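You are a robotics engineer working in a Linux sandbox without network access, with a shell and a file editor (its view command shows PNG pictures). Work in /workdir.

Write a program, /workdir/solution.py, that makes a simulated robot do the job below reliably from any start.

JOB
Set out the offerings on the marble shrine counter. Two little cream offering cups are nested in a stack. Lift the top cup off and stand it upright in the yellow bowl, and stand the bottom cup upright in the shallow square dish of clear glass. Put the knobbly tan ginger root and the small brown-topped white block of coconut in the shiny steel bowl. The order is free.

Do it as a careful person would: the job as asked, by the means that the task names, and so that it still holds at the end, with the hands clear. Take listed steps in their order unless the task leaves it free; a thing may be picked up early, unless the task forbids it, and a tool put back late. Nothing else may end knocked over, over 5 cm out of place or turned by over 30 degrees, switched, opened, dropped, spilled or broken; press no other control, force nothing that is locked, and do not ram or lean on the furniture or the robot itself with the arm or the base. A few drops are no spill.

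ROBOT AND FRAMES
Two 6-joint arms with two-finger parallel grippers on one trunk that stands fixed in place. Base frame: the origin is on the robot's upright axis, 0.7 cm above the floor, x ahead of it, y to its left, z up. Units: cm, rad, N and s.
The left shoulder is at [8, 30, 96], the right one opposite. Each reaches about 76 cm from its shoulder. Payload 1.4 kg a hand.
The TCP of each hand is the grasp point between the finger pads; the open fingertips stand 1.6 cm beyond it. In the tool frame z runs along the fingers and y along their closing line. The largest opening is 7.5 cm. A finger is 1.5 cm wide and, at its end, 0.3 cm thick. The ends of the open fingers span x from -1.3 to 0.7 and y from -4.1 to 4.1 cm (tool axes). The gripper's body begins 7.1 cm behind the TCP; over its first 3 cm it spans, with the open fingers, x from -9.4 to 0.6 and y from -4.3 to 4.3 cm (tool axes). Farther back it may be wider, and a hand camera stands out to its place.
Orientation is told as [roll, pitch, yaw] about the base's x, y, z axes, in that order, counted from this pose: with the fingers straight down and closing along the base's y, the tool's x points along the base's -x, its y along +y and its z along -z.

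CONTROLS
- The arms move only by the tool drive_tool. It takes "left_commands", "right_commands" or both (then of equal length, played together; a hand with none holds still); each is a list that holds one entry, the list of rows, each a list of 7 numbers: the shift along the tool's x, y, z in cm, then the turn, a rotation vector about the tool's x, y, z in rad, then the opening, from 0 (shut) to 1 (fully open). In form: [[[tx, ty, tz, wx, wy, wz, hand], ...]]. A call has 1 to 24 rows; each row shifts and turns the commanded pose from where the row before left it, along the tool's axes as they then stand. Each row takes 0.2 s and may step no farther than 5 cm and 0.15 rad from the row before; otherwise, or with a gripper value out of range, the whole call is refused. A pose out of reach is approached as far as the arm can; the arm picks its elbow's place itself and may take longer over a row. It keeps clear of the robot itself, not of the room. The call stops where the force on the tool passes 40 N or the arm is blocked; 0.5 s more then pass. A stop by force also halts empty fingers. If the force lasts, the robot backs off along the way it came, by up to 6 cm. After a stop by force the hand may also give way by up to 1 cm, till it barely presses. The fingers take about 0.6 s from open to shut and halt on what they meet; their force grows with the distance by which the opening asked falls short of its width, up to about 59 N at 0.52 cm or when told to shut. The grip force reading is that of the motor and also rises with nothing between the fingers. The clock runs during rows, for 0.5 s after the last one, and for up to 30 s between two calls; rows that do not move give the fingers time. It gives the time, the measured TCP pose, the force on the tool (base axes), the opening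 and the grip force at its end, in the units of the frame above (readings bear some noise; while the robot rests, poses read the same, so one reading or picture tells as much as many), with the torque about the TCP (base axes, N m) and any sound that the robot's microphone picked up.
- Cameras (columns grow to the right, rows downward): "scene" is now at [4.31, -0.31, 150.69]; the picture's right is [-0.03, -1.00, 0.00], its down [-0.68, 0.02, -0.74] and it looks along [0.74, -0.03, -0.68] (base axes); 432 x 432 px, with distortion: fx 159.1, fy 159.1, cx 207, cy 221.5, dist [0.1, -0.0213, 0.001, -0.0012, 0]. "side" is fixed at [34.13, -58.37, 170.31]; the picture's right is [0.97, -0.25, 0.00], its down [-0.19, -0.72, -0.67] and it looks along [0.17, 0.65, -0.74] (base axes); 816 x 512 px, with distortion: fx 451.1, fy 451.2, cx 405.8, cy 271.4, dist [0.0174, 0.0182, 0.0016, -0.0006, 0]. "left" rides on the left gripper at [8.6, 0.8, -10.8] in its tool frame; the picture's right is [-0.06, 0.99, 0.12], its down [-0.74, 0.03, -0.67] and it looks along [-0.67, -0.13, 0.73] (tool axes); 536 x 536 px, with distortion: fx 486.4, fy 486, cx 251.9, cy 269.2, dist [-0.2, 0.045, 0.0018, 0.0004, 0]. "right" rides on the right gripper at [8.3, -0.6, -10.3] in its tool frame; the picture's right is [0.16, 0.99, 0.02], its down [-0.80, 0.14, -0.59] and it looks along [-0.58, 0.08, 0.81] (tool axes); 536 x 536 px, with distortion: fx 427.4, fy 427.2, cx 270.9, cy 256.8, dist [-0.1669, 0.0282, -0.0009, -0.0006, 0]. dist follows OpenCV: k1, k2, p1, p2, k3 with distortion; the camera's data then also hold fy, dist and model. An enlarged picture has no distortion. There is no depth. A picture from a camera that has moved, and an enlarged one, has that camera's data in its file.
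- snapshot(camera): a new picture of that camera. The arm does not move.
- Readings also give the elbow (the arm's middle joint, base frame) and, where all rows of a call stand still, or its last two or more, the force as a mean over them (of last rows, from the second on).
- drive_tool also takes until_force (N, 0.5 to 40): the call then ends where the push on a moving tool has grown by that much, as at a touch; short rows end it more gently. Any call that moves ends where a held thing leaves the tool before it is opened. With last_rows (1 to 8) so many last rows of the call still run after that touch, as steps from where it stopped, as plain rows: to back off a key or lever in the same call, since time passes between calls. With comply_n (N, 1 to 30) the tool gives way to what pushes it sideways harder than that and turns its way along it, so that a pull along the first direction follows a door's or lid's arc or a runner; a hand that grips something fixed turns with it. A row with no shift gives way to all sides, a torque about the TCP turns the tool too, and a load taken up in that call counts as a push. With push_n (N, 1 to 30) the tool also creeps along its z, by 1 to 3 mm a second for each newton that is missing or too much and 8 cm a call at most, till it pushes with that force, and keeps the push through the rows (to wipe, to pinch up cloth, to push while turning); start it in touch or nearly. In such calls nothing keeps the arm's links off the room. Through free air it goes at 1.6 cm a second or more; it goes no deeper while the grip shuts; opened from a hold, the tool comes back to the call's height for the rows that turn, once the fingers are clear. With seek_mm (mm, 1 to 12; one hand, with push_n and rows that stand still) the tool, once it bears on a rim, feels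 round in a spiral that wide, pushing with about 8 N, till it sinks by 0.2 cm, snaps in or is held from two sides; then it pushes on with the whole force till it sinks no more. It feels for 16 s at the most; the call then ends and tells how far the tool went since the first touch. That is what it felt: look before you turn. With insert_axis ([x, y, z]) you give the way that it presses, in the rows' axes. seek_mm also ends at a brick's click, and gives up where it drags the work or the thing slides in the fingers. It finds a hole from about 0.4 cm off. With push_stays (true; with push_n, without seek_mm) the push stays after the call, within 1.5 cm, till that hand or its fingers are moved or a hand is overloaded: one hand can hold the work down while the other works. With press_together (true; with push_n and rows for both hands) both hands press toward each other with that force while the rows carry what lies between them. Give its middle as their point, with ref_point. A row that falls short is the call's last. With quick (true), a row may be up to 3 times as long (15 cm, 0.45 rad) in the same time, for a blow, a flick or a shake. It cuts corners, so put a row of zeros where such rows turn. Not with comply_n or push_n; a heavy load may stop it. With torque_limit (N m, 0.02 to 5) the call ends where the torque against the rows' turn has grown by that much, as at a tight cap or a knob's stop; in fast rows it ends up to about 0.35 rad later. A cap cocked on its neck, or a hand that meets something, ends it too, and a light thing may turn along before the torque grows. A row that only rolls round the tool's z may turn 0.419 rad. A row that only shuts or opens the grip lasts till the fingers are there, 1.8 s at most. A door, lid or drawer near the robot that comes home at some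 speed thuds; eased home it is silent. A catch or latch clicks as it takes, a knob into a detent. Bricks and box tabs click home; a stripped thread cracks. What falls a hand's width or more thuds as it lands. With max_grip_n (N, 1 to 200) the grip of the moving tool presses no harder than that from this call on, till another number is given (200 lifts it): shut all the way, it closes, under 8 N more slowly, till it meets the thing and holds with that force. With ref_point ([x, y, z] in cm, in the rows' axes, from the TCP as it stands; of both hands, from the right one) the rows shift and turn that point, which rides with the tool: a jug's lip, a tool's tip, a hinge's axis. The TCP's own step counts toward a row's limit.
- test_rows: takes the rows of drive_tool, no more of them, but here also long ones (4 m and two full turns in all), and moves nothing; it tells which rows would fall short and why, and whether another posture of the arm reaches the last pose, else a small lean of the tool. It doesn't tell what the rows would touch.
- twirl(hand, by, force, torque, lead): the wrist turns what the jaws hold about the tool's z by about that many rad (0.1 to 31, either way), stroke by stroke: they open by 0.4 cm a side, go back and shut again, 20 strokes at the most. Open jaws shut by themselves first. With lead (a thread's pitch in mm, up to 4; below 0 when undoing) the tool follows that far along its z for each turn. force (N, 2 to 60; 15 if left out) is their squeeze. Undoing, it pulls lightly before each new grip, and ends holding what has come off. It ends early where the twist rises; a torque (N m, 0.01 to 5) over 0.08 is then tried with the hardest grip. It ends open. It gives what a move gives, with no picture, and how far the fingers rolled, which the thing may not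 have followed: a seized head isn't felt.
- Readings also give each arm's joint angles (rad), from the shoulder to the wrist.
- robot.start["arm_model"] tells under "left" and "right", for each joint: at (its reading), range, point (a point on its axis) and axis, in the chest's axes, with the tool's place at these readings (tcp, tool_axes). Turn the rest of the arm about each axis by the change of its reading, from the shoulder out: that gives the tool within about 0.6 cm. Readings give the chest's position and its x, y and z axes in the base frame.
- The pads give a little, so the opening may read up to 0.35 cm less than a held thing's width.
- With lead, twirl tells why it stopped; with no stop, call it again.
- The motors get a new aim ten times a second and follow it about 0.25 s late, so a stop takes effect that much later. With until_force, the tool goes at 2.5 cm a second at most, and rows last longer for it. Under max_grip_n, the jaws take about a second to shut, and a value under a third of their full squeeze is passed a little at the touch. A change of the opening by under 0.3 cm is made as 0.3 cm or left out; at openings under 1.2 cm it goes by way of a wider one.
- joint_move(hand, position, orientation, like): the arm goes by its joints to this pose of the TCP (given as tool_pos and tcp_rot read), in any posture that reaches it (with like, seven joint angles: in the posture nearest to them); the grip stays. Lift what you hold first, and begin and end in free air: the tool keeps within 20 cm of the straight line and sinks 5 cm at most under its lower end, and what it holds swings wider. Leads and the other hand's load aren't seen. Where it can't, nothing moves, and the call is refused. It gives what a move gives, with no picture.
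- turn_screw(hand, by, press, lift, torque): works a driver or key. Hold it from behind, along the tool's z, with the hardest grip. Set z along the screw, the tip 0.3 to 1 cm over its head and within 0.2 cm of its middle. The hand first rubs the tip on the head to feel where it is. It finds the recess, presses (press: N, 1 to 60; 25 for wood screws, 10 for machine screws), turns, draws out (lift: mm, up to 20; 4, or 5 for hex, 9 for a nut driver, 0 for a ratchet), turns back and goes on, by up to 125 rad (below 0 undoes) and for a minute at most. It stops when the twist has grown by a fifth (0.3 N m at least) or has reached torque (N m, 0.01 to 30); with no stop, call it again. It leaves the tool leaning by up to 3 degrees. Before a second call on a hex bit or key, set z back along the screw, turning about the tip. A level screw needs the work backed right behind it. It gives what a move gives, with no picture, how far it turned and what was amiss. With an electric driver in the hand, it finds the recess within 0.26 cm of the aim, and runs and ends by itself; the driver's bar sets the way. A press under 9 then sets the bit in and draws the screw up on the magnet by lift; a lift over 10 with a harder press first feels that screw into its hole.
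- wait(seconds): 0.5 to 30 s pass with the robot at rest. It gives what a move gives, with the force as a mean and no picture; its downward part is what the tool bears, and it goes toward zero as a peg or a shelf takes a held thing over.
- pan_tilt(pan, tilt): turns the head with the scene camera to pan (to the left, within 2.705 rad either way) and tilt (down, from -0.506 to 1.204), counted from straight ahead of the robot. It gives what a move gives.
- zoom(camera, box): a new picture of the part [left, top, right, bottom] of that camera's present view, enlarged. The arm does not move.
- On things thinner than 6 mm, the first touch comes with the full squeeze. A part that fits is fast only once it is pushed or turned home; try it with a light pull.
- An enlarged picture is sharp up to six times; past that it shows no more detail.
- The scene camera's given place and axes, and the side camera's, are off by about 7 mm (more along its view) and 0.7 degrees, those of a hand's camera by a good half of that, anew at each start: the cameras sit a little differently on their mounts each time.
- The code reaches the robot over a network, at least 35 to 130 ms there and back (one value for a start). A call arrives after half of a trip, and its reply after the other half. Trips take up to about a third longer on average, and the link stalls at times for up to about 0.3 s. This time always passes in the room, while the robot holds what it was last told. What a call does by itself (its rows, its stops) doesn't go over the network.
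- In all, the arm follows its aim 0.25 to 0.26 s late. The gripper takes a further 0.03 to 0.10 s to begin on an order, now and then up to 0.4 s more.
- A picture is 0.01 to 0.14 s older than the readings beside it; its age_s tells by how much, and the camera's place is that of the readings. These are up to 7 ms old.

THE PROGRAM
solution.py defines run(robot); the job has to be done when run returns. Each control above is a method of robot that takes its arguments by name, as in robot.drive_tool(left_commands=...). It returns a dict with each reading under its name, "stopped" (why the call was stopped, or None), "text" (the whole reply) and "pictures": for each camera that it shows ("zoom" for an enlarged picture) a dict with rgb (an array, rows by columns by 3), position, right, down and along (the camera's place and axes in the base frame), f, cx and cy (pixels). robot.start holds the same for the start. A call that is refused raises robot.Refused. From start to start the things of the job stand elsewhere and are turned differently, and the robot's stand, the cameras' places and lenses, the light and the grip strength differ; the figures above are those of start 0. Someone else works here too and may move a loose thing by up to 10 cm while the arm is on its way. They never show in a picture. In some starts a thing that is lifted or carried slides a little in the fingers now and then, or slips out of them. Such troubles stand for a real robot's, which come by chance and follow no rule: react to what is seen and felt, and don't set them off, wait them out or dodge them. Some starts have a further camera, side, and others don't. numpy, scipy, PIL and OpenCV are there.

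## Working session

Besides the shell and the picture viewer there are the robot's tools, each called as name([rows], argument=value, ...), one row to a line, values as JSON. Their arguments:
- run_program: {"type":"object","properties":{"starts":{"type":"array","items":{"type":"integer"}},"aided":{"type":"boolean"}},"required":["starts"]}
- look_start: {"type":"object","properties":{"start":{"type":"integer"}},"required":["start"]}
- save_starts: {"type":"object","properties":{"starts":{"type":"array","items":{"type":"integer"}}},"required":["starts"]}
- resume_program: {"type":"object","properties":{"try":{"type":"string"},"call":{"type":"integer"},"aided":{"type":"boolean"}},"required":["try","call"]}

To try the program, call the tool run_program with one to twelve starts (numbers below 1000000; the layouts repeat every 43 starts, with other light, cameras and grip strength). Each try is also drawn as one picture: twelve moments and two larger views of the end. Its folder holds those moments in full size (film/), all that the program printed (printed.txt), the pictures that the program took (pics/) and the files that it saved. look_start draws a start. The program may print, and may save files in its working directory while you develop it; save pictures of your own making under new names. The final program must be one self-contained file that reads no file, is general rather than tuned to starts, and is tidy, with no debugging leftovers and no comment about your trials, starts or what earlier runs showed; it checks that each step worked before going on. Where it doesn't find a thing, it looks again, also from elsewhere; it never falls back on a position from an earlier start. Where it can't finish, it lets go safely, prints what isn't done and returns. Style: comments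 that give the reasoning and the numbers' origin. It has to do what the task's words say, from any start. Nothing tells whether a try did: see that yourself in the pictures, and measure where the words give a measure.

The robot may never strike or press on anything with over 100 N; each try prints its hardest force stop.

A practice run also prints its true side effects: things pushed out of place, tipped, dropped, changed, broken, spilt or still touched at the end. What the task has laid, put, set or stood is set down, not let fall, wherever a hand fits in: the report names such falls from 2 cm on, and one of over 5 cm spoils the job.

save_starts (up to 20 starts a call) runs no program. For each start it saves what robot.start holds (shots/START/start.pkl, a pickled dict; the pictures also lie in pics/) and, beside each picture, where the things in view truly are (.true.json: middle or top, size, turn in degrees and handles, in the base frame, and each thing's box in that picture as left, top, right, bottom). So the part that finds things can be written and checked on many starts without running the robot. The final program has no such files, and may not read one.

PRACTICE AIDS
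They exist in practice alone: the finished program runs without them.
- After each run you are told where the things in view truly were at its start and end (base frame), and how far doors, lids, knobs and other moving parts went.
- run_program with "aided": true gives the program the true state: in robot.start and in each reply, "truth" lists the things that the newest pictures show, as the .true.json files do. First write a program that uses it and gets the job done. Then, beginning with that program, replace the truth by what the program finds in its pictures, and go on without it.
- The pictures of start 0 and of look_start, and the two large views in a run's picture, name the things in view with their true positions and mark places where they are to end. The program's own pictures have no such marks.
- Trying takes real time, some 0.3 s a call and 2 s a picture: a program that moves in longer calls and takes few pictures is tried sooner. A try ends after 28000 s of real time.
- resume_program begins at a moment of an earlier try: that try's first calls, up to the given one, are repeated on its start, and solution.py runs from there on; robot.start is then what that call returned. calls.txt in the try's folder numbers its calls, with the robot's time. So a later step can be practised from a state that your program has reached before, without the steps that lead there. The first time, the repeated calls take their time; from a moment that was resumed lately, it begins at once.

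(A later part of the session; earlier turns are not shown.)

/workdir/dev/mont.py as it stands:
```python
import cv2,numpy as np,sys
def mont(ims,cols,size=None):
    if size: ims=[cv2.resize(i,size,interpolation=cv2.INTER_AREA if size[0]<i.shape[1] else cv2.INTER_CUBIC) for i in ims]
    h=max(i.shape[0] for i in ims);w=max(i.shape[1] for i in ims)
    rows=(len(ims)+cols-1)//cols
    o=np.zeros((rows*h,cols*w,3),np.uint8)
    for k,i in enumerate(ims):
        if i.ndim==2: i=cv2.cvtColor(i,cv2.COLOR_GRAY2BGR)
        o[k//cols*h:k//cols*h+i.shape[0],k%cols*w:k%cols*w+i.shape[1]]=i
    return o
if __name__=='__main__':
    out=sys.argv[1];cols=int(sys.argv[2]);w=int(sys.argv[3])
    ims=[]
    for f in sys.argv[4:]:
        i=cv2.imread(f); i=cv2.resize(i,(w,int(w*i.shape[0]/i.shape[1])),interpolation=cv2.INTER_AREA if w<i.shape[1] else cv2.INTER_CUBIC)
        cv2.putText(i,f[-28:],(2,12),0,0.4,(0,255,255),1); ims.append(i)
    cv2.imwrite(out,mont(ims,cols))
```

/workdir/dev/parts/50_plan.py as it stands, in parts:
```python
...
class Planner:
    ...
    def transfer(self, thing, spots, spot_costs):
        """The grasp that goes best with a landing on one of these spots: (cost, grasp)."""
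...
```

```bash
cd /workdir/dev; cat > lg.sh <<'EOF'
#!/bin/sh
# condensed log: cups only
grep -E "survey|truth|PRINT|INJECT|handseek|TRUTH|STOPPED|confirm (top|yel)|transfer.*cup|grip|landing|NOTE" ../runs/$1/log.txt | sed -E 's/\|(ste|gla|gin|coc)[^|]*//g; s/ +/ /g; s/the commanded.*//' | cut -c1-150
EOF
sh lg.sh 020_start27 | awk '$1>20' | grep -v -E "glance" | head -60; echo; sh lg.sh 020_start29 | awk '$1>125 && $1<200'
```

```text
 26 49.6 landing 0.25 yaw -46 tilt 40 fall 0.01 0.0s
 27 51.5 INJECT top cup height 105.71
 27 51.5 PRINT Moving the top cup: the load slipped out of the left hand.
 34 55.0 survey |yel 40.4,-5.1 1.62 |top MISSING |bot 38.2,11.5 1.35 6.4s
 34 55.0 truth |cup0 44.0,0.4 y-153 t180 |yell 41.1,-5.5 y60 t0 |cup1 38.8,11.1 y-179 t0 
 34 55.0 transfer left cup reach 35 0.15 grasp 0.01 yaw -30 tilt 46 4.70 0.1s
 34 55.0 transfer right cup reach 50 -0.02 grasp 0.00 yaw 52 tilt 40 4.70 0.1s
 37 64.5 transfer right cup reach 50 -0.02 grasp 0.00 yaw 52 tilt 40 4.70 0.1s
 44 72.7 grip 0.00 -> 4.69 26.90
 46 74.2 landing 0.03 yaw 14 tilt 40 fall 0.01 0.0s
 50 79.8 landing 0.03 yaw 15 tilt 40 fall 0.01 0.0s
 53 83.8 grip 5.69 -> 5.68 0.10
 60 88.1 survey |yel 40.4,-5.1 1.63 |top MISSING |bot 35.7,-21.8 1.12H 5.8s
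 60 88.1 truth |cup0 44.0,0.4 y-153 t180 |yell 41.1,-5.5 y60 t0 |cup1 36.8,-22.6 y143 t0 
 69 108.9 grip 0.00 -> 5.87 27.10
 71 110.4 landing 3.38 yaw -16 tilt 36 fall 1.27 0.1s
 75 116.9 landing 3.31 yaw -16 tilt 30 fall 1.13 0.1s
 80 122.3 grip 6.87 -> 6.86 0.10
 87 127.4 survey |yel 40.4,-5.1 1.63 |top MISSING |bot 35.7,-21.8 1.12H 14.4s
 87 127.4 truth |cup0 44.0,0.4 y-153 t180 |yell 41.1,-5.5 y60 t0 |cup1 36.8,-22.6 y143 t0 
 95 156.2 grip 0.00 -> 2.81 26.10
 97 157.8 landing 3.73 yaw -16 tilt 30 fall 2.08 0.0s
101 163.4 landing 3.54 yaw -16 tilt 30 fall 2.08 0.0s
106 169.7 grip 3.81 -> 3.80 0.00
113 174.2 survey |yel 40.4,-5.1 1.63 |top MISSING |bot 35.7,-21.8 1.12H 9.7s
113 174.2 truth |cup0 44.0,0.4 y-153 t180 |yell 41.1,-5.5 y60 t0 |cup1 36.8,-22.6 y143 t0 
118 174.2 survey |yel 40.4,-5.1 1.63 |top MISSING |bot 35.7,-21.8 1.14H 10.2s
118 174.2 truth |cup0 44.0,0.4 y-153 t180 |yell 41.1,-5.5 y60 t0 |cup1 36.8,-22.6 y143 t0 
120 197.5 handseek top cup True [ 43.37 0.86 100.7 ] 1.28
122 205.2 transfer left cup reach 45 40.29 grasp 0.82 yaw -106 tilt 32 4.30 0.1s
122 205.2 transfer right cup reach 46 34.90 grasp 1.59 yaw 64 tilt 20 4.30 0.1s
124 209.0 confirm top cup 0.00 [0. 0. 0.]
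125 209.0 transfer right cup reach 46 35.06 grasp 1.75 yaw 64 tilt 20 4.30 0.1s
127 216.0 confirm top cup 0.00 [0. 0. 0.]
128 217.8 TRUTH moved yellow [41.1, -5.5, 98.8] [41.0, -6.1, 98.8]
130 218.9 confirm top cup 0.00 [0. 0. 0.]
131 221.3 TRUTH moved yellow [41.0, -6.3, 98.8] [40.7, -6.6, 98.8]
131 221.3 grip 0.00 -> 4.12 27.90
133 222.8 landing 33.28 yaw -18 tilt 96 fall 0.99 0.0s
134 228.7 TRUTH moved yellow [40.7, -6.6, 98.8] [40.2, -8.2, 98.8]
136 230.2 landing 33.28 yaw -18 tilt 96 fall 0.99 0.0s
142 236.0 grip 5.03 -> 5.02 0.10
149 241.9 survey |yel 39.5,-7.7 1.63 |top 38.3,-41.2 1.16 L75/-21 |bot 35.7,-21.8 1.10H 11.2s
149 241.9 truth |cup0 40.5,-42.8 y59 t75 |yell 40.2,-8.2 y60 t0 |cup1 36.8,-22.6 y143 t0 
149 241.9 transfer left cup reach 76 none 0.0s
149 241.9 transfer right cup reach 32 0.48 grasp 0.00 yaw -21 tilt 5 4.70 0.1s
151 257.9 confirm top cup 0.62 [ 0.02 -0.03 -0.02]
152 257.9 PRINT Moving the top cup: the top cup is no longer where it was.
159 267.9 survey |yel 39.5,-7.7 1.63 |top 38.3,-41.2 1.18 L75/-21 |bot 35.8,-21.8 1.01H 16.0s
159 267.9 truth |cup0 40.5,-42.8 y59 t75 |yell 40.2,-8.2 y60 t0 |cup1 36.8,-22.6 y143 t0 
159 267.9 transfer left cup reach 76 none 0.0s
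159 267.9 transfer right cup reach 32 0.47 grasp 0.00 yaw -21 tilt 5 4.70 0.1s
161 288.6 confirm top cup 0.61 [ 0.02 -0.03 -0.05]
162 288.6 PRINT Moving the top cup: the top cup is no longer where it was.
169 298.2 survey |yel 39.5,-7.7 1.64 |top 38.3,-41.2 1.17 L75/-21 |bot 35.8,-21.8 0.97H 15.6s
169 298.2 truth |cup0 40.5,-42.8 y59 t75 |yell 40.2,-8.2 y60 t0 |cup1 36.8,-22.6 y143 t0 
169 298.2 transfer left cup reach 76 none 0.0s
169 298.2 transfer right cup reach 32 0.47 grasp 0.00 yaw -21 tilt 5 4.70 0.1s
171 318.6 confirm top cup 0.59 [ 0.03 -0.04 -0.06]
172 318.6 PRINT Moving the top cup: the top cup is no longer where it was.

128 205.8 survey |yel 65.5,-18.9 1.64 |top 49.6,-19.9 1.49 L75/161 |bot 54.2,-33.3 1.45H 18.8s
128 205.8 truth |cup0 48.9,-19.4 y-118 t75 |yell 66.7,-18.9 y12 t0 |cup1 55.4,-33.4 y148 t0 
128 205.8 transfer left cup reach 64 0.82 grasp 0.18 yaw -21 tilt 100 4.70 0.2s
128 205.8 transfer right cup reach 43 3.45 grasp 0.33 yaw -18 tilt 95 4.70 0.2s
129 229.5 NOTE left hand out of reach, approached as far as the arm can row 16 (row 16: the arm can't take that pose from this posture; short by 0.5 c
130 229.5 confirm top cup 0.70 [-0.08 -0.06 -0.01]
131 229.5 PRINT Moving the top cup: the yellow bowl is no longer where it was.
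132 231.5 NOTE left hand out of reach, approached as far as the arm can row 2 (row 2: the arm can't take that pose from this posture; short by 0.8 cm 
138 235.4 survey |yel 65.5,-18.9 1.64 |top 49.6,-19.9 1.49 L75/161 |bot 54.2,-33.3 1.46H 19.0s
138 235.4 truth |cup0 48.9,-19.4 y-118 t75 |yell 66.7,-18.9 y12 t0 |cup1 55.4,-33.4 y148 t0 
138 235.4 transfer left cup reach 64 0.81 grasp 0.18 yaw -21 tilt 100 4.70 0.2s
138 235.4 transfer right cup reach 43 3.45 grasp 0.34 yaw -18 tilt 95 4.70 0.2s
140 259.1 confirm top cup 0.69 [-0.14 -0.02 0.01]
141 259.1 transfer left cup reach 64 0.82 grasp 0.18 yaw -21 tilt 100 4.70 0.2s
143 265.6 confirm top cup 0.54 [ 0.4 -0.48 -0.16]
151 271.9 confirm top cup 0.43 [0.08 0.15 0.07]
159 277.9 confirm top cup 0.43 [-0.05 -0.05 0.07]
167 283.9 confirm top cup 0.43 [0.03 0.03 0. ]
168 287.4 grip 0.00 -> 0.00 30.70
169 288.9 grip 6.50 -> 6.47 0.00
169 288.9 PRINT Moving the top cup: the fingers missed the top cup.
176 295.9 survey |yel 65.5,-18.9 1.64 |top 50.2,-19.2 1.52 L75/146 |bot 54.2,-33.3 1.45H 18.8s
176 295.9 truth |cup0 49.6,-18.3 y-122 t76 |yell 66.7,-18.9 y12 t0 |cup1 55.4,-33.4 y148 t0 
176 295.9 transfer left cup reach 64 0.74 grasp 0.04 yaw -36 tilt 95 4.70 0.1s
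176 295.9 transfer right cup reach 43 1.36 grasp 0.73 yaw -13 tilt 39 4.70 0.2s
178 319.2 confirm top cup 0.74 [-0.07 0. -0.03]
179 319.2 transfer left cup reach 64 0.67 grasp 0.04 yaw -36 tilt 95 4.70 0.1s
181 323.9 confirm top cup 0.59 [ 0.2 -0.15 0.14]
189 330.5 confirm top cup 0.25 [0.22 0.23 0.05]
189 330.5 PRINT Moving the top cup: the top cup is no longer where it was.
196 336.9 survey |yel 65.5,-18.9 1.64 |top 50.2,-19.2 1.52 L75/146 |bot 54.2,-33.3 1.45H 19.2s
196 336.9 truth |cup0 49.6,-18.3 y-122 t76 |yell 66.7,-18.9 y12 t0 |cup1 55.4,-33.4 y148 t0 
196 336.9 transfer left cup reach 64 0.69 grasp 0.04 yaw -36 tilt 95 4.70 0.1s
196 336.9 transfer right cup reach 43 1.36 grasp 0.73 yaw -13 tilt 39 4.70 0.2s
198 360.6 confirm top cup 0.73 [-0.01 -0. -0.03]
199 360.6 transfer left cup reach 64 0.66 grasp 0.04 yaw -36 tilt 95 4.70 0.1s
```

```bash
cd /workdir/dev; grep -E "^1(4[3-9]|5[0-9]|6[0-8]) " ../runs/020_start29/log.txt | cut -c1-130; python3 mont.py m.png 4 320 ../runs/020_start29/h{140,143,167}.jpg ../runs/020_start27/h130.jpg
```

```text
143  265.6   look l NOREG [-0.86 -0.81 -1.7 ] [2.69 1.16 4.43]
143  265.6   confirm top cup 0.54 [ 0.4  -0.48 -0.16]
150  271.9   settle [0.   0.08 2.27] trim [  2  40 -31 -23  -1   3] F [1.5, -2.0, 0.5]
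151  271.9   look l NOREG [-0.86 -0.81 -1.54] [2.69 1.16 4.43]
151  271.9   confirm top cup 0.43 [0.08 0.15 0.07]
158  277.9   settle [-0.05  0.09  1.93] trim [  2  40 -34 -38  -6  -1] F [1.0, 0.1, 0.9]
159  277.9   look l NOREG [-0.86 -0.81 -1.61] [2.69 1.16 4.43]
159  277.9   confirm top cup 0.43 [-0.05 -0.05  0.07]
166  283.9   settle [-0.01  0.13  1.82] trim [  4  40 -38 -32   0   1] F [-0.5, 0.6, -0.8]
167  283.9   look l NOREG [-0.86 -0.81 -1.68] [2.69 1.16 4.43]
167  283.9   confirm top cup 0.43 [0.03 0.03 0.  ]
168  287.4   grip 0.00 -> 0.00 30.70
```

View /workdir/dev/m.png

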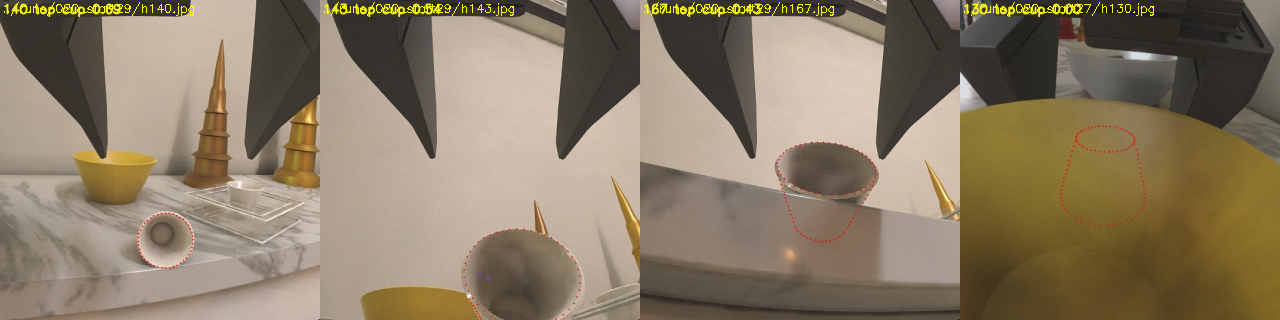

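```bash
cd /workdir/dev && wc -l parts/*.py && cat build.sh && cat parts/00_head.py parts/10_picture.py parts/20_shapes.py
```

```text
   77 parts/00_head.py
  113 parts/10_picture.py
  275 parts/20_shapes.py
  255 parts/30_survey.py
  280 parts/40_arm.py
  198 parts/50_plan.py
  396 parts/60_job.py
 1594 total
#!/bin/sh
cd /workdir/dev
if [ "$1" = final ]; then cat parts/*.py > ../solution.py; else cat parts/*.py debug.py $1 > ../solution.py; fi
python3 -m py_compile ../solution.py && wc -l ../solution.py; rm -rf ../__pycache__
"""Set out the offerings on the shrine counter."""
import contextlib
import copy
import functools
import itertools
from collections import namedtuple

import cv2
import numpy as np
from scipy import ndimage
from scipy.optimize import least_squares
from scipy.spatial.transform import Rotation

UP = np.array([0.0, 0.0, 1.0])
LEVEL = np.array([1.0, 1.0, 0.0])
DEGREE = np.pi / 180

VESSELS = {"yellow": "yellow bowl", "steel": "steel bowl", "glass": "glass dish"}
BOWLS = ("yellow", "steel")
FOODS = ("ginger", "coconut")
# In the order of work: the ginger goes before the coconut, which fits into the room that is left.
HOMES = {"top cup": "yellow", "bottom cup": "glass", "ginger": "steel", "coconut": "steel"}
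SLAB = 3.0  # thickness of the marble, cm
SPAN = 70.0  # the arms reach no farther than this along the counter, either way


class Setback(Exception):
    """A step didn't work; the job looks again and tries anew."""


def turn(vector):
    """Rotation matrix (or matrices) of a rotation vector."""
    return Rotation.from_rotvec(vector).as_matrix()


def turn_vector(matrix):
    return Rotation.from_matrix(matrix).as_rotvec()


def heading(angle):
    """Level unit vector(s) at this angle from the base's x."""
    return np.stack([np.cos(angle), np.sin(angle), np.zeros_like(angle)], -1)


def bearing(vector):
    return np.arctan2(vector[..., 1], vector[..., 0])


def length(vector):
    return np.linalg.norm(vector, axis=-1)


def unit(vector):
    return vector / np.maximum(length(vector), 1e-9)[..., None]


def combinations(*values):
    """Every combination of these values, as one flat array for each."""
    return [grid.ravel() for grid in np.meshgrid(*values, indexing="ij")]


def blur(image, sigma):
    return cv2.GaussianBlur(image, (0, 0), sigma)


def grow(mask, pixels):
    """The mask widened by so many pixels."""
    return cv2.distanceTransform((~mask).astype(np.uint8), cv2.DIST_L2, 3) <= pixels


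def sample(image, uv):
    """Bilinear values of an image at pixel places of any shape; 0 outside it."""
    flat = np.nan_to_num(uv).reshape(-1, uv.shape[-2], 2).clip(-9e3, 9e3).astype(np.float32)
    values = cv2.remap(image, flat, None, cv2.INTER_LINEAR)
    return values.reshape(uv.shape[:-1] + image.shape[2:])


# ------------------------------------------------------------------ pictures

class Picture:
    """An image with its camera. `axes` holds right, down and along as columns."""

    def __init__(self, rgb, position, axes, focal, centre, dist=None):
        self.rgb = np.asarray(rgb, np.float32)
        self.position = np.array(position, float)
        self.axes = np.array(axes, float)
        self.focal = np.array(focal, float)
        self.centre = np.array(centre, float)
        self.dist = np.zeros(5) if dist is None else np.array(dist, float)
        self.valid = np.ones(self.rgb.shape[:2], bool)

    @classmethod
    def of(cls, data):
        axes = np.column_stack([data["right"], data["down"], data["along"]])
        return cls(data["rgb"], data["position"], axes, [data["f"], data.get("fy", data["f"])],
                   [data["cx"], data["cy"]], data.get("dist"))

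    def moved(self, position, axes):
        """The picture with its camera carried from a frame's own axes to where that frame stands."""
        return Picture(self.rgb, position + axes @ self.position, axes @ self.axes,
                       self.focal, self.centre, self.dist)

    def halved(self):
        rgb = cv2.resize(self.rgb, None, fx=0.5, fy=0.5, interpolation=cv2.INTER_AREA)
        return Picture(rgb, self.position, self.axes, self.focal / 2, self.centre / 2 - 0.25, self.dist)

    def pixels(self):
        rows, columns = self.rgb.shape[:2]
        return np.stack(np.meshgrid(np.arange(columns), np.arange(rows)), -1).astype(float)

    def project(self, points):
        local = (points - self.position) @ self.axes
        depth = np.maximum(local[..., 2], 1e-3)
        x, y = local[..., 0] / depth, local[..., 1] / depth
        if self.dist.any():
            k1, k2, p1, p2, k3 = self.dist
            # The lens polynomial folds back far outside the image, so it is cut off there.
            r2 = np.minimum(x * x + y * y, 3.0)
            gain = 1 + r2 * (k1 + r2 * (k2 + r2 * k3))
            x, y = (x * gain + 2 * p1 * x * y + p2 * (r2 + 2 * x * x),
                    y * gain + 2 * p2 * x * y + p1 * (r2 + 2 * y * y))
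        return np.stack([x, y], -1) * self.focal + self.centre

    def rays(self, uv):
        xy = (np.asarray(uv, float) - self.centre) / self.focal
        if self.dist.any():
            xy = cv2.undistortPoints(xy.reshape(-1, 1, 2), np.eye(3), self.dist).reshape(xy.shape)
        return np.concatenate([xy, np.ones_like(xy[..., :1])], -1) @ self.axes.T

    def on_level(self, uv, z):
        """Where the rays through these pixels come down to the height z."""
        rays = self.rays(uv)
        return self.position + rays * (z - self.position[2]) / np.minimum(rays[..., 2:], -1e-3)


def top_view(pictures, middle, yaw, extent, scale):
    """Pictures from one place, redrawn as one that looks straight down.

    `yaw` is the heading of its upward direction; it spans `extent` cm about `middle`
    at `scale` pixels a cm. Level circles and squares keep their shape in it.
    """
    columns, rows = (int(e * scale) for e in extent)
    axes = np.column_stack([heading(yaw - np.pi / 2), -heading(yaw), -UP])
    local = (middle - pictures[0].position) @ axes
    view = Picture(np.zeros((rows, columns, 3)), pictures[0].position, axes, [local[2] * scale] * 2,
                   np.array([columns, rows]) / 2 - local[:2] * scale)
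    points = view.on_level(view.pixels(), middle[2])
    total = np.full((rows, columns), 1e-6, np.float32)
    for picture in pictures:
        uv = picture.project(points)
        border = np.minimum(uv, np.array(picture.rgb.shape[1::-1]) - 1 - uv).min(-1)
        weight = np.clip(border - 1, 0, 60).astype(np.float32) ** 2  # fade, so seams make no edges
        view.rgb += sample(picture.rgb, uv) * weight[..., None]
        view.valid &= sample(np.float32(~picture.valid), uv) == 0
        total += weight
    view.rgb /= total[..., None]
    view.valid &= total > 0.5
    return view


def hull_mask(picture, points):
    """The part of a picture that the convex hull of these points covers."""
    mask = np.zeros(picture.rgb.shape[:2], np.uint8)
    points = points[(points - picture.position) @ picture.axes[:, 2] > 0.5]
    if len(points) > 2:
        corners = picture.project(points).clip(-9e3, 9e3).round().astype(np.int32)
        cv2.fillConvexPoly(mask, cv2.convexHull(corners), 1)
    return mask > 0


def covered(picture, bodies):
    """The part of a picture that these things or arms cover."""
    mask = np.zeros(picture.rgb.shape[:2], bool)
    for body in bodies:
        mask |= body.mask(picture)
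    return mask


def colours(rgb, marble):
    """Colour classes as masks. They are told against the marble, so a colour cast cancels."""
    tint = np.log((blur(rgb, 1.2) + 3) / (np.median(rgb[marble], 0) + 3))
    red, green, blue = np.moveaxis(tint, -1, 0)
    dark = green < -0.75
    yellow = green - blue > np.maximum(0.45, 2.2 * (red - green))
    warm = (red - blue > 0.2) & (red - green > 0.06) & ~yellow
    brown = warm & (2 * (red - 2 * green + blue) - green > 0.47)  # redder and darker than tan
    return {"dark": dark & (red - blue < 0.25), "yellow": yellow, "warm": warm, "brown": brown,
            "tan": warm & ~brown, "plain": (np.abs(red - blue) < 0.3) & ~dark}


# -------------------------------------------------------------------- shapes

class Shape:
    """A round or square body, told by (radius, height) pairs in cm.

    wall: the outside, from foot to rim. hollow: the inside, from the axis out to the rim.
    rings: level edges seen all round from above. arcs: level edges seen on the near side only.
    spine: how much farther the body reaches along its x than its radius says.
    """

    def __init__(self, wall, hollow=(), rings=(), arcs=(), spine=0.0, square=False):
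        self.wall = np.array(wall, float)
        self.radius, self.height = self.wall[:, 0].max(), self.wall[-1, 1]
        self.top = np.array([*(hollow or [(0, self.height)]), (self.radius, self.height)], float)
        self.floor = self.top[0, 1]
        self.rings, self.arcs, self.spine, self.square = list(rings), list(arcs), spine, square

    def ring(self, radius, height, count=44):
        """Points on a level ring, and its outward normals there."""
        out = heading((np.arange(count) + 0.499) * 2 * np.pi / count)
        points = out / np.abs(out).max(1, keepdims=True) if self.square else out
        return points * (radius + self.spine, radius, 0) + height * UP, np.trunc(points) if self.square else out

    def surface(self):
        return np.vstack([self.ring(radius, height, 20)[0] for radius, height in self.wall])

    def depths(self):
        """Signed distance from the body by height (from -5 cm on) and radius, in half millimetres."""
        solid = np.zeros((1000, 400), np.uint8)
        section = np.vstack([(0, 0), self.wall, self.top[::-1]]) + (0, 5)
        cv2.fillPoly(solid, [np.round(section * 20).astype(np.int32)], 1)
        outside, inside = (cv2.distanceTransform(part, cv2.DIST_L2, 5) for part in (1 - solid, solid))
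        return (outside - inside) / 20

    def radii(self, points):
        x, y = np.maximum(np.abs(points[..., 0]) - self.spine, 0), np.abs(points[..., 1])
        return np.maximum(x, y) if self.square else np.sqrt(x * x + y * y)

    def outline(self, eyes):
        """Points, tangents and visibility of the edges seen from these eyes, in the body's frame."""
        flare = (self.wall[1, 0] - self.wall[0, 0]) / (self.wall[1, 1] - self.wall[0, 1])
        parts = []
        for radius, height in self.rings + self.arcs:
            edge, out = self.ring(radius, height)
            seen = ((eyes[:, None] - edge) * (out - flare * UP)).sum(-1) > 0
            if (radius, height) in self.rings:
                seen |= eyes[:, 2:] > height
            elif height < 0.2:  # the foot of a thing that has fallen over
                seen |= eyes[:, 2:] < 0
            parts.append((np.broadcast_to(edge, seen.shape + (3,)),
                          np.broadcast_to(np.cross(UP, out), seen.shape + (3,)), seen))
        if not self.square:
            parts += self.flanks(eyes)
        return [np.concatenate(column, 1) for column in zip(*parts)]

    def flanks(self, eyes):
        """The two lines on a round wall along which the sight lines graze it."""
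        heights = np.linspace(0.08, 0.92, 12) * self.height
        radii = np.interp(heights, self.wall[:, 1], self.wall[:, 0])
        flares = (np.interp(heights + 0.01, self.wall[:, 1], self.wall[:, 0]) - radii) / 0.01
        cosine = (radii + flares * (eyes[:, 2:] - heights)) / length(eyes[:, None, :2])
        parts = []
        for sign in (1, -1):
            out = heading(bearing(eyes)[:, None] + sign * np.arccos(cosine.clip(-1, 1)))
            parts.append((out * radii[:, None] + heights[:, None] * UP, out * flares[:, None] + UP,
                          np.abs(cosine) < 1))
        return parts


class Lumpy(Shape):
    """A body whose outline is that of a few overlapping ellipsoids, given as (centre, radii)."""

    def __init__(self, lumps, wall, spine):
        super().__init__(wall, spine=spine)
        self.lumps = np.array(lumps, float)
        ball = unit(np.column_stack(combinations(*[(-1.0, 0, 1)] * 3)))
        self.surface = np.vstack([centre + radii * ball for centre, radii in self.lumps])

    def outline(self, eyes):
        parts = []
        for index, (centre, radii) in enumerate(self.lumps):
            sight = (eyes - centre) / radii  # so scaled, the lump is a ball of radius 1
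            share = 1 / length(sight)[:, None, None]
            first = unit(np.cross(sight, UP + 0.01))[:, None]
            second = np.cross(unit(sight)[:, None], first)
            angles = np.arange(0, 2 * np.pi, 0.6 / radii.sum())[:, None]
            circle = np.cos(angles) * first + np.sin(angles) * second
            limb = centre + radii * (share ** 2 * sight[:, None] + np.sqrt(1 - share ** 2) * circle)
            seen = np.ones(limb.shape[:2], bool)
            for other, size in np.delete(self.lumps, index, 0):
                seen &= length(np.cross((limb - other) / size, unit((limb - eyes[:, None]) / size))) > 1
            parts.append((limb, (np.cos(angles) * second - np.sin(angles) * first) * radii, seen))
        return [np.concatenate(column, 1) for column in zip(*parts)]


SHAPES = {
    "cup": Shape([(1.41, 0), (2.4, 3.62)], rings=[(2.28, 3.6)], arcs=[(1.41, 0)]),
    "stack": Shape([(1.41, 0), (2.4, 3.62), (2.1, 3.63), (2.4, 4.82)],
                   rings=[(2.28, 4.8)], arcs=[(2.28, 3.62), (1.41, 0)]),
    "yellow": Shape([(3.42, 0), (5.98, 6.15)], hollow=[(0, 0.7), (2.8, 0.7), (5.3, 6.15)],
                    rings=[(5.93, 6.13)], arcs=[(3.35, 0)]),
    "steel": Shape([(3.4, 0), (4.65, 1.5), (6.1, 3.35), (6.45, 5.6)],
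                   hollow=[(0, 0.7), (3.2, 0.7), (5.5, 3.4), (6.0, 5.6)], rings=[(6.5, 5.6)], arcs=[(3.4, 0.1)]),
    "glass": Shape([(6.0, 0), (6.0, 2.7)], hollow=[(0, 1.2), (4.6, 1.2), (4.7, 2.7)],
                   rings=[(5.92, 2.52), (4.65, 2.45), (5.95, 0.08)], square=True),
    "coconut": Shape([(1.42, 0), (1.42, 1.6)], rings=[(1.43, 1.5)], arcs=[(1.33, 1.15), (1.3, 0.15)],
                     spine=0.62, square=True),
    "ginger": Lumpy([[(0, 0, 1.1), (2.92, 1.23, 1.09)], [(1.09, 1.17, 0.8), (0.92, 0.92, 0.68)],
                     [(-1.43, -1.12, 0.73), (0.67, 0.67, 0.54)]], [(1.2, 0), (1.7, 0.9), (0.5, 2.2)], spine=1.3),
    "pagoda": Shape([(6.0, 0), (0.5, 40)]),
    "censer": Shape([(4.2, 0), (7.2, 4.5), (8.0, 9.1)]),
}

# How a thing may come to rest: turned from its usual stand about its x and y, in degrees.
# A cup lies on its cone's side; the ginger can stand on edge, propped on a knob.
RESTS = {"cup": [(0, 0), (0, 75), (180, 0)], "coconut": [(0, 0), (90, 0), (0, 90), (180, 0)],
         "ginger": [(0, 0), (71, 0), (-71, 0), (116, 0), (-116, 0), (180, 0)]}

# Each kind's colour class, the share of its area that should have it, and the least outline score
# that counts from the head: midway between what the thing itself and what bare veins can give.
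LOOKS = {"cup": ("plain", 0.3, 0.4), "stack": ("plain", 0.6, 0.37), "yellow": ("yellow", 0.6, 0.4),
         "steel": ("plain", 0.5, 0.38), "glass": ("plain", 0.6, 0.36), "coconut": ("brown", 0.3, 0.44),
         "ginger": ("tan", 0.5, 0.5)}


class Thing:
    """A shape whose foot is at `place`; `score` tells how well it matched its picture."""

    def __init__(self, kind, place, axes=np.eye(3), scale=1.0, score=0.0):
        self.kind, self.shape, self.score = kind, SHAPES[kind], score
        self.place, self.axes, self.scale = np.array(place, float), axes, scale
        self.middle = self.at_height(self.shape.height / 2)
        self.surface = self.outward(self.shape.surface)
        self.upright = axes[2, 2] > 0.9

    @classmethod
    def resting(cls, kind, spot, yaw, rest, scale=1.0):
        """A thing that rests on this spot in one of its RESTS."""
        thing = cls(kind, spot, turn(yaw * UP) @ turn(np.radians([*rest, 0])), scale)
        return thing.moved(spot - (*thing.middle[:2], thing.surface[:, 2].min()))

    def outward(self, points):
        """Points of the shape's frame in the frame that the thing stands in."""
        return self.place + self.scale * points @ self.axes.T

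    def inward(self, points):
        return (points - self.place) @ self.axes / self.scale

    def at_height(self, height):
        return self.outward(height * UP)

    def rim(self, radius=None):
        return self.outward(self.shape.ring(radius or self.shape.wall[-1, 0], self.shape.height)[0])

    def moved(self, position, axes=np.eye(3)):
        return Thing(self.kind, position + axes @ self.place, axes @ self.axes, self.scale, self.score)

    def levelled(self, z):
        """The thing as it comes to stand if it is let go over the height z."""
        upright = Rotation.align_vectors([UP], [self.axes[:, 2]])[0].as_matrix() @ self.axes
        return Thing(self.kind, [*self.middle[:2], z], upright, self.scale, self.score)

    def seen_from(self, position, axes):
        return self.moved(-position @ axes, axes.T)

    def outline(self, eye):
        """Points and tangents of the edges that are seen from this eye."""
        points, tangents, visible = self.shape.outline(self.inward(eye)[None])
        return self.outward(points[visible]), tangents[visible] @ self.axes.T

    def mask(self, picture):
        return hull_mask(picture, self.surface)

    def distance(self, points):
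        """Signed distance of points from the body; far points read too near, but still far."""
        local = self.inward(points)
        rows = (20 * local[..., 2] + 100.5).astype(int).clip(0, 999)
        columns = (20 * self.shape.radii(local) + 0.5).astype(int).clip(0, 399)
        return self.shape.depths[rows, columns] * self.scale

    def top_under(self, points):
        """Height of the upright body's upper surface under these points; its foot's beside it."""
        radii = self.shape.radii(self.inward(points))
        return self.place[2] + self.scale * np.interp(radii, *self.shape.top.T, right=0)


# ------------------------------------------------------------ outline fitting

def climb(score, start, spread, rounds=8, count=120):
    """Maximise score(vectors) near `start` by drawing samples about the best so far."""
    random = np.random.default_rng(0)
    best, middle, spread = np.array(start, float), np.array(start, float), np.array(spread, float)
    for _ in range(rounds):
        tries = np.vstack([best, middle, middle + spread * random.standard_normal((count, len(best)))])
        scores = score(tries)
        order = np.argsort(-scores)[:8]
        best = tries[order[0]]
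        middle = (best + tries[order[:4]].mean(0)) / 2
        spread = 0.35 * spread + 0.5 * np.sqrt(((tries[order] - middle) ** 2).mean(0))
    return best, float(scores[order[0]])


class Edges:
    """Which way the edges of a picture run, whatever their contrast.

    The field is the colour structure tensor over the edge energy near by, so that the faint rim
    of a cream cup on marble counts about as much as a strong edge, and veins average out to 0.
    """

    def __init__(self, picture, hidden):
        self.picture, self.hidden = picture, hidden
        self.fields = {}

    def field(self, soft, hue_only=False):
        """The two tensor terms and whether a pixel is seen, blurred by `soft` pixels."""
        key = soft, hue_only
        if key not in self.fields:
            self.fields[key] = blur(self.field(0, hue_only), soft) if soft else self.tensor(hue_only)
        return self.fields[key]

    def tensor(self, hue_only):
        sigma = 1.8 if hue_only else 1.0
        image = blur(np.log(self.picture.rgb + 20), sigma)
        if hue_only:
            image -= image.mean(-1, keepdims=True)
        gx, gy = (cv2.Sobel(image, -1, *order, scale=1 / 8) for order in ((1, 0), (0, 1)))
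        energy = (gx * gx + gy * gy).sum(-1)
        grain = 2 * np.percentile(energy[self.picture.valid], 30) + 1e-9
        norm = energy / 2 + blur(energy, 3 * sigma) + grain
        field = np.dstack([(gx * gx - gy * gy).sum(-1), 2 * (gx * gy).sum(-1), norm]) / norm[..., None]
        return field * ~grow(self.hidden, 4)[..., None]

    def shows(self, thing, others=()):
        """Whether enough of the thing's place is in view, past these others, to tell that it is gone."""
        area = thing.mask(self.picture)
        return (area & ~self.hidden & ~covered(self.picture, others)).sum() > 0.7 * area.sum()

    def support(self, points, tangents, visible, soft=0.8, hue_only=False):
        """Mean agreement (about 0 by chance, about 1 at best) of 3-D curves with the edges."""
        uv = self.picture.project(points)
        u, v = np.moveaxis(unit(self.picture.project(points + 0.01 * tangents) - uv), -1, 0)
        a, b, seen = np.moveaxis(sample(self.field(soft, hue_only), uv), -1, 0)
        agreement = ((a * (v * v - u * u) - 2 * b * u * v) * visible).sum(-1)
        # Hidden stretches are excused, but no more than six tenths of an outline.
        return agreement / (np.maximum((seen * visible).sum(-1), 0.4 * visible.sum(-1)) + 1e-6)

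    def fit(self, thing, shift=(0.3, 0.3, 0), twist=(0, 0, 0), size=0.0, soft=2.5):
        """The thing moved to match best. The numbers say how far it may be off, in cm, rad and share."""
        spread = np.array([*shift, *twist, size], float)
        # The ginger's dark rings would pass for its outline, but they have its hue.
        hue_only = thing.kind == "ginger"

        def changed(changes):
            turns = turn(changes[:, 3:6])
            places = thing.middle + changes[:, :3] + turns @ (thing.place - thing.middle)
            return places, turns @ thing.axes, thing.scale + changes[:, 6:]

        def scores(changes, softness):
            places, axes, scales = changed(changes)
            eyes = np.einsum("ni,nij->nj", self.picture.position - places, axes) / scales
            points, tangents, visible = thing.shape.outline(eyes)
            frames = axes.transpose(0, 2, 1) * scales[..., None]
            stray = ((changes / np.maximum(spread, 1e-6)) ** 2).sum(1)
            return self.support(points @ frames + places[:, None], tangents @ frames, visible,
                                softness, hue_only) - 0.004 * stray

        count = 30 * np.count_nonzero(spread)
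        change, _ = climb(lambda changes: scores(changes, soft), np.zeros(7), spread, count=count)
        change, score = climb(lambda changes: scores(changes, 1.0), change, 0.2 * spread, 6, count)
        places, axes, scales = changed(change[None])
        return Thing(thing.kind, places[0], axes[0], scales[0, 0], score)
```

```bash
cd /workdir/dev && cat parts/30_survey.py
```

```text
# ------------------------------------------------- the counter from the head

class Counter:
    """The marble top: its height, the heading to its wall, and how far off its edge and the wall are."""

    def __init__(self, z, yaw, front, back):
        self.z, self.yaw, self.front, self.back = z, yaw, front, back
        self.inward, self.leftward = heading(yaw), heading(yaw + np.pi / 2)
        self.middle = self.inward * (front + back) / 2 + z * UP

    def covers(self, points, margin=0.0):
        depth = points @ self.inward
        return (depth > self.front + margin) & (depth < self.back - margin)

    def distance(self, points):
        """Distance from the counter and its wall; the edge is known to a centimetre or so."""
        depth = points @ self.inward
        return np.minimum(np.maximum(points[..., 2] - self.z, self.front - 1.2 - depth), self.back - 1.2 - depth)


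def counter_heading(picture, pan, z):
    """The heading, near the head's, across which the longest straight lines run."""
    image = blur(np.log(top_view([picture], 65 * heading(pan) + z * UP, pan, (150, 130), 3).rgb + 20), 0.8)

    def straightness(degrees):
        warp = cv2.getRotationMatrix2D((225, 195), -degrees, 1) - [0, 0, 75]
        strip = cv2.warpAffine(image, warp, (300, 210))
        return (np.median(np.gradient(strip, axis=0), 1) ** 2).sum()

    return pan + max(np.arange(-25, 25.1, 0.5), key=straightness) * DEGREE


def find_counter(pictures, yaw, z, per_cm, arms):
    """The counter is the band with veins; the wall behind it and the doors below it are plain."""
    view = top_view(pictures, 65 * heading(yaw) + z * UP, yaw, (110, 80), per_cm)
    change = np.abs(np.gradient(blur(np.log(view.rgb.mean(-1) + 20), 0.3 * per_cm), axis=1))
    change[~view.valid | covered(view, arms)] = 0
    veined = np.percentile(change, 60, axis=1)
    gain = np.cumsum(np.minimum(veined / (np.percentile(veined, 80) + 1e-9), 0.7) - 0.35)
    last = np.argmax(gain - np.minimum.accumulate(gain))
    first = np.argmin(gain[:last + 1])
    # The band ends at the lower edge of the slab's front face, which is veined too.
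    return Counter(z, yaw, view.on_level([0, last], z - SLAB) @ heading(yaw),
                   view.on_level([0, first], z) @ heading(yaw))


class Survey:
    """The counter as the head camera sees it, redrawn from above, and the things in it."""

    PER_CM = 10  # about the detail that the head camera's enlargements hold at the counter

    def __init__(self, pictures, counter, arms, first=None):
        self.counter = counter
        self.view = top_view(pictures, counter.middle + 4 * counter.inward, counter.yaw,
                             (2 * SPAN, counter.back - counter.front + 20), self.PER_CM)
        self.hidden = covered(self.view, arms) | ~self.view.valid
        self.ground = self.view.on_level(self.view.pixels(), counter.z)
        self.top = counter.covers(self.ground, 0.5) & ~self.hidden
        self.colours = colours(self.view.rgb, self.top)
        self.edges = Edges(self.view, self.hidden)
        # A thing that has left its place is where the view differs from the first one.
        self.changed = ~self.hidden
        if first:
            change = np.log((self.view.rgb + 20) / (first.view.rgb + 20))
            change = (change - np.median(change[self.top], 0)) * ~self.hidden[..., None]
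            self.changed = length(blur(change, 3)) > 0.12

    def response(self, thing, anchor):
        """How well the thing's outline matches with the point `anchor` moved to every second pixel."""
        points, tangents = thing.outline(self.view.position)
        if thing.upright:  # its top rings alone, for they look alike all over the counter
            top = thing.inward(points)[:, 2] > 0.9 * thing.shape.height
            points, tangents = points[top], tangents[top]
        uv = self.view.project(points)
        u, v = unit(self.view.project(points + 0.01 * tangents) - uv).T
        uv = np.round((uv - self.view.project(anchor)) / 2).astype(int)
        half = np.abs(uv).max()
        kernel = np.zeros((2 * half + 1, 2 * half + 1, 2), np.float32)
        kernel[uv[:, 1] + half, uv[:, 0] + half] = np.column_stack([v * v - u * u, -2 * u * v]) / (len(u) + 40)
        field = self.edges.field(2.0)[::2, ::2]
        return sum(cv2.filter2D(field[..., i], -1, kernel[..., i], borderType=cv2.BORDER_CONSTANT)
                   for i in (0, 1))

    def guesses(self, kind, rest, near, allowed):
        """A few likely poses for a thing that rests so, on the level of the spot `near`."""
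        if kind in FOODS:
            yaws, scales = np.arange(0, 360 if kind == "ginger" or any(rest) else 180, 45), [1.0]
        elif kind == "glass":  # its faint double rim matches only at nearly the right turn and size
            yaws, scales = np.arange(0, 90, 4.5), [0.9, 0.95, 1.0, 1.05]
        else:
            yaws, scales = np.arange(0, 360, 12 if rest[1] else 360), [1.0]
        models = [Thing.resting(kind, near, yaw * DEGREE, rest, scale) for yaw in yaws for scale in scales]
        anchor = models[0].middle if kind in FOODS or any(rest) else models[0].at_height(SHAPES[kind].height)
        shifts = self.view.on_level(self.view.pixels()[::2, ::2], anchor[2]) - anchor
        likely = self.changed[::2, ::2] | (length(shifts) < 3)
        if kind in FOODS:  # a small warm patch on a plain ground
            warm = np.float32((self.colours["warm"] & ~self.hidden)[::2, ::2] & likely)
            responses = [blur(warm, 4) - 1.5 * blur(warm, 11)]
        else:
            responses = (self.response(model, anchor) for model in models)
        best, which = -1.0, 0
        for index, response in enumerate(responses):
            best, which = np.maximum(best, response), np.where(response > best, index, which)
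        best = best * allowed(near + shifts) * grow(likely, 8)
        peaks = np.argwhere((best == ndimage.maximum_filter(best, 9)) & (best > max(0.5 * best.max(), 0.05)))
        for row, column in sorted(peaks, key=lambda peak: -best[tuple(peak)])[:5]:
            for model in models if kind in FOODS else [models[which[row, column]]]:
                yield model.moved(shifts[row, column])

    def colour_fit(self, thing):
        """1 if enough of the thing's area has its colour, and less in proportion."""
        area = thing.mask(self.view) & ~self.hidden
        colour, share, _ = LOOKS["cup" if thing.kind == "coconut" and not thing.upright else thing.kind]
        return min(1.0, np.count_nonzero(self.colours[colour] & area) / max(np.count_nonzero(area), 1) / share)

    def refit(self, thing, size=0.0):
        """The thing fitted near where it is given. A score over 1 tells that it is there."""
        yaw = 0.3 if thing.kind in FOODS or not thing.upright else 0.05 * thing.shape.square
        thing = self.edges.fit(thing, twist=(0, 0, yaw), size=size)
        # A short stretch of outline matches by chance more easily than a long one.
        shown = sample(self.edges.field(0), self.view.project(thing.outline(self.view.position)[0]))[:, 2].sum()
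        thing.score *= self.colour_fit(thing) * shown / (shown + 20) / LOOKS[thing.kind][2]
        return thing

    def matches(self, kind, rests, near, allowed):
        return [self.refit(guess, 0.025) for rest in rests
                for guess in self.guesses(kind, rest, near, allowed) if self.colour_fit(guess) > 0.5]

    def without(self, mask):
        """This survey with a further part of it counted as hidden."""
        part = copy.copy(self)
        part.hidden = self.hidden | mask
        part.edges = Edges(self.view, part.hidden)
        return part

    def find(self, kind, near, others=()):
        """The matches for a kind on the counter, where none of the others stands."""
        def free(places):
            gaps = [length((places - other.middle) * LEVEL) - other.shape.wall[0, 0] for other in others]
            whole = np.abs(places @ self.counter.leftward) < SPAN - 5
            return self.counter.covers(places) & whole & np.all(np.array(gaps) > 1.3, 0)

        # What shows within the rim of another thing isn't on the counter.
        part = self.without(np.any([hull_mask(self.view, other.rim()) for other in others], 0))
        return part.matches(kind, RESTS.get(kind, [(0, 0)]), np.array([*near[:2], self.counter.z]), free)

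    def find_in(self, kind, vessel):
        """The matches for a kind on the floor of a vessel, whose near wall hides a part of them."""
        shape = vessel.shape
        rim = vessel.rim(shape.top[-2, 0])
        near_wall = vessel.mask(self.view) & ~hull_mask(self.view, np.vstack([rim, rim + 5 * UP]))
        rests = [*RESTS[kind], (0, 45)]  # here it may also lean on the wall
        return self.without(near_wall).matches(kind, rests, vessel.at_height(shape.floor),
                                               lambda places: shape.radii(vessel.inward(places)) < shape.top[1, 0])

    def ornaments(self, things):
        """The pagodas and the censer: big coloured or dark patches, whose nearest point is their foot."""
        known = grow(covered(self.view, things), 4) | self.hidden
        known |= self.ground @ self.counter.inward < self.counter.front
        sight = (self.ground - self.view.position) * LEVEL
        found = []
        for kind, colour in (("pagoda", self.colours["warm"] | self.colours["yellow"]),
                             ("censer", self.colours["dark"])):
            labels, count = ndimage.label(grow(~grow(~colour | known, 12), 12))  # thin streaks go
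            for label in range(1, count + 1):
                patch = sight[labels == label]
                if len(patch) > 50 * self.PER_CM ** 2:
                    radius, ranges = SHAPES[kind].wall[0, 0], length(patch)
                    way = unit(patch[ranges < ranges.min() + 2 * radius].mean(0))
                    place = self.view.position + way * (ranges.min() + 0.9 * radius)
                    found.append(Thing(kind, [*place[:2], self.counter.z]))
        return found

    def chart(self, things):
        """The marble's brightness, and where nothing stands on it."""
        bare = ~grow(~self.top | ~self.colours["plain"] | covered(self.view, things), 3)
        return Chart(self.view, self.counter.z, np.dstack([np.log(self.view.rgb.mean(-1) + 10), bare]))


# ------------------------------------------ finding a hand by the marble's veins

def veins(grey, seen):
    """The fine pattern of an image, without its shading, from the seen pixels alone."""
    weight = seen.astype(np.float32)
    fine, coarse = (blur(grey * weight, sigma) / (blur(weight, sigma) + 1e-4) for sigma in (1, 5))
    return (fine - coarse) * weight


class Chart:
    """The veins of the marble as a map, on which a hand's camera finds its own pose."""

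    def __init__(self, view, z, layers):
        self.view, self.z, self.layers = view, z, layers

    def matches(self, picture, hidden, window):
        """Points of the marble, and the pixels at which the picture shows their patch of veins."""
        rays = picture.rays(picture.pixels())
        ground = picture.position + rays * (self.z - picture.position[2]) / np.minimum(rays[..., 2:], -1e-3)
        grey, bare = np.moveaxis(sample(self.layers, self.view.project(ground)), -1, 0)
        bare = (bare > 0.99) & (rays[..., 2] < -0.1) & ~hidden
        points, pixels = [], []
        if bare.sum() < 1000:
            return points, pixels
        plain = colours(picture.rgb, bare)["plain"] & ~hidden
        seen = np.pad(veins(np.log(picture.rgb.mean(-1) + 10), ~grow(~plain, 2)), window)
        drawn = veins(grey, bare)
        rows, columns = 17, 29  # wider than high, since the marble is seen at a slant
        for v, u in itertools.product(range(0, len(bare) - rows, 7), range(0, len(bare.T) - columns, 12)):
            if bare[v:v + rows, u:u + columns].mean() < 0.8:
                continue
            response = cv2.matchTemplate(seen[v:v + rows + 2 * window, u:u + columns + 2 * window],
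                                         drawn[v:v + rows, u:u + columns], cv2.TM_CCOEFF_NORMED)
            _, peak, _, (i, j) = cv2.minMaxLoc(response)
            if peak > 0.5 and 0 < i < 2 * window and 0 < j < 2 * window:
                before, after = response[[j, j - 1], [i - 1, i]], response[[j, j + 1], [i + 1, i]]
                fraction = (after - before) / (4 * peak - 2 * before - 2 * after + 1e-6)
                points.append(ground[v + rows // 2, u + columns // 2])
                pixels.append((u + columns // 2 + i - window, v + rows // 2 + j - window) + fraction)
        return np.array(points), np.array(pixels)

    def locate(self, picture, hidden, position, axes, doubt):
        """The true pose of the tool that carries this picture, or None if too few veins agree.

        `doubt` is 1 where the given pose may be off by 2 cm and 5 degrees, and less in proportion.
        """
        picture, hidden = picture.halved(), grow(hidden, 6)[::2, ::2]
        for window in (int(56 * doubt), 6, 3):
            points, pixels = self.matches(picture.moved(position, axes), hidden, window)
            if len(points) < 25:
                return None
            spread = np.array([1.5, 1.5, 1.2, 0.06, 0.06, 0.06]) * (window + 4) / 56

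            def misses(change):
                step = change * spread
                return picture.moved(position + step[:3], turn(step[3:]) @ axes).project(points) - pixels

            change, agreeing = consensus(misses, 3.0 if window > 10 else 1.2)
            position, axes = position + (change * spread)[:3], turn((change * spread)[3:]) @ axes
        return (position, axes) if agreeing >= max(25, len(points) / 2) else None


def consensus(misses, tolerance):
    """The six numbers, each about 1 in size, that bring most of `misses` under the tolerance."""
    first = misses(np.zeros(6))
    slopes = np.stack([(misses(step) - first) * 1e3 for step in np.eye(6) / 1e3], -1)
    triples = np.random.default_rng(0).integers(len(first), size=(1500, 3))
    a, b = slopes[triples].reshape(-1, 6, 6), first[triples].reshape(-1, 6, 1)
    tries = -np.linalg.solve(a.transpose(0, 2, 1) @ a + np.eye(6), a.transpose(0, 2, 1) @ b)[..., 0]
    errors = length(first + np.einsum("nij,kj->kni", slopes, tries)) / tolerance
    best = np.argmax(np.maximum(1 - errors ** 2, 0).sum(1) - 0.1 * (tries ** 2).sum(1))
    agree = errors[best] < 1
    fit = least_squares(lambda x: np.r_[misses(x)[agree].ravel(), x], tries[best], loss="soft_l1", f_scale=0.5)
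    return fit.x, agree.sum()
```

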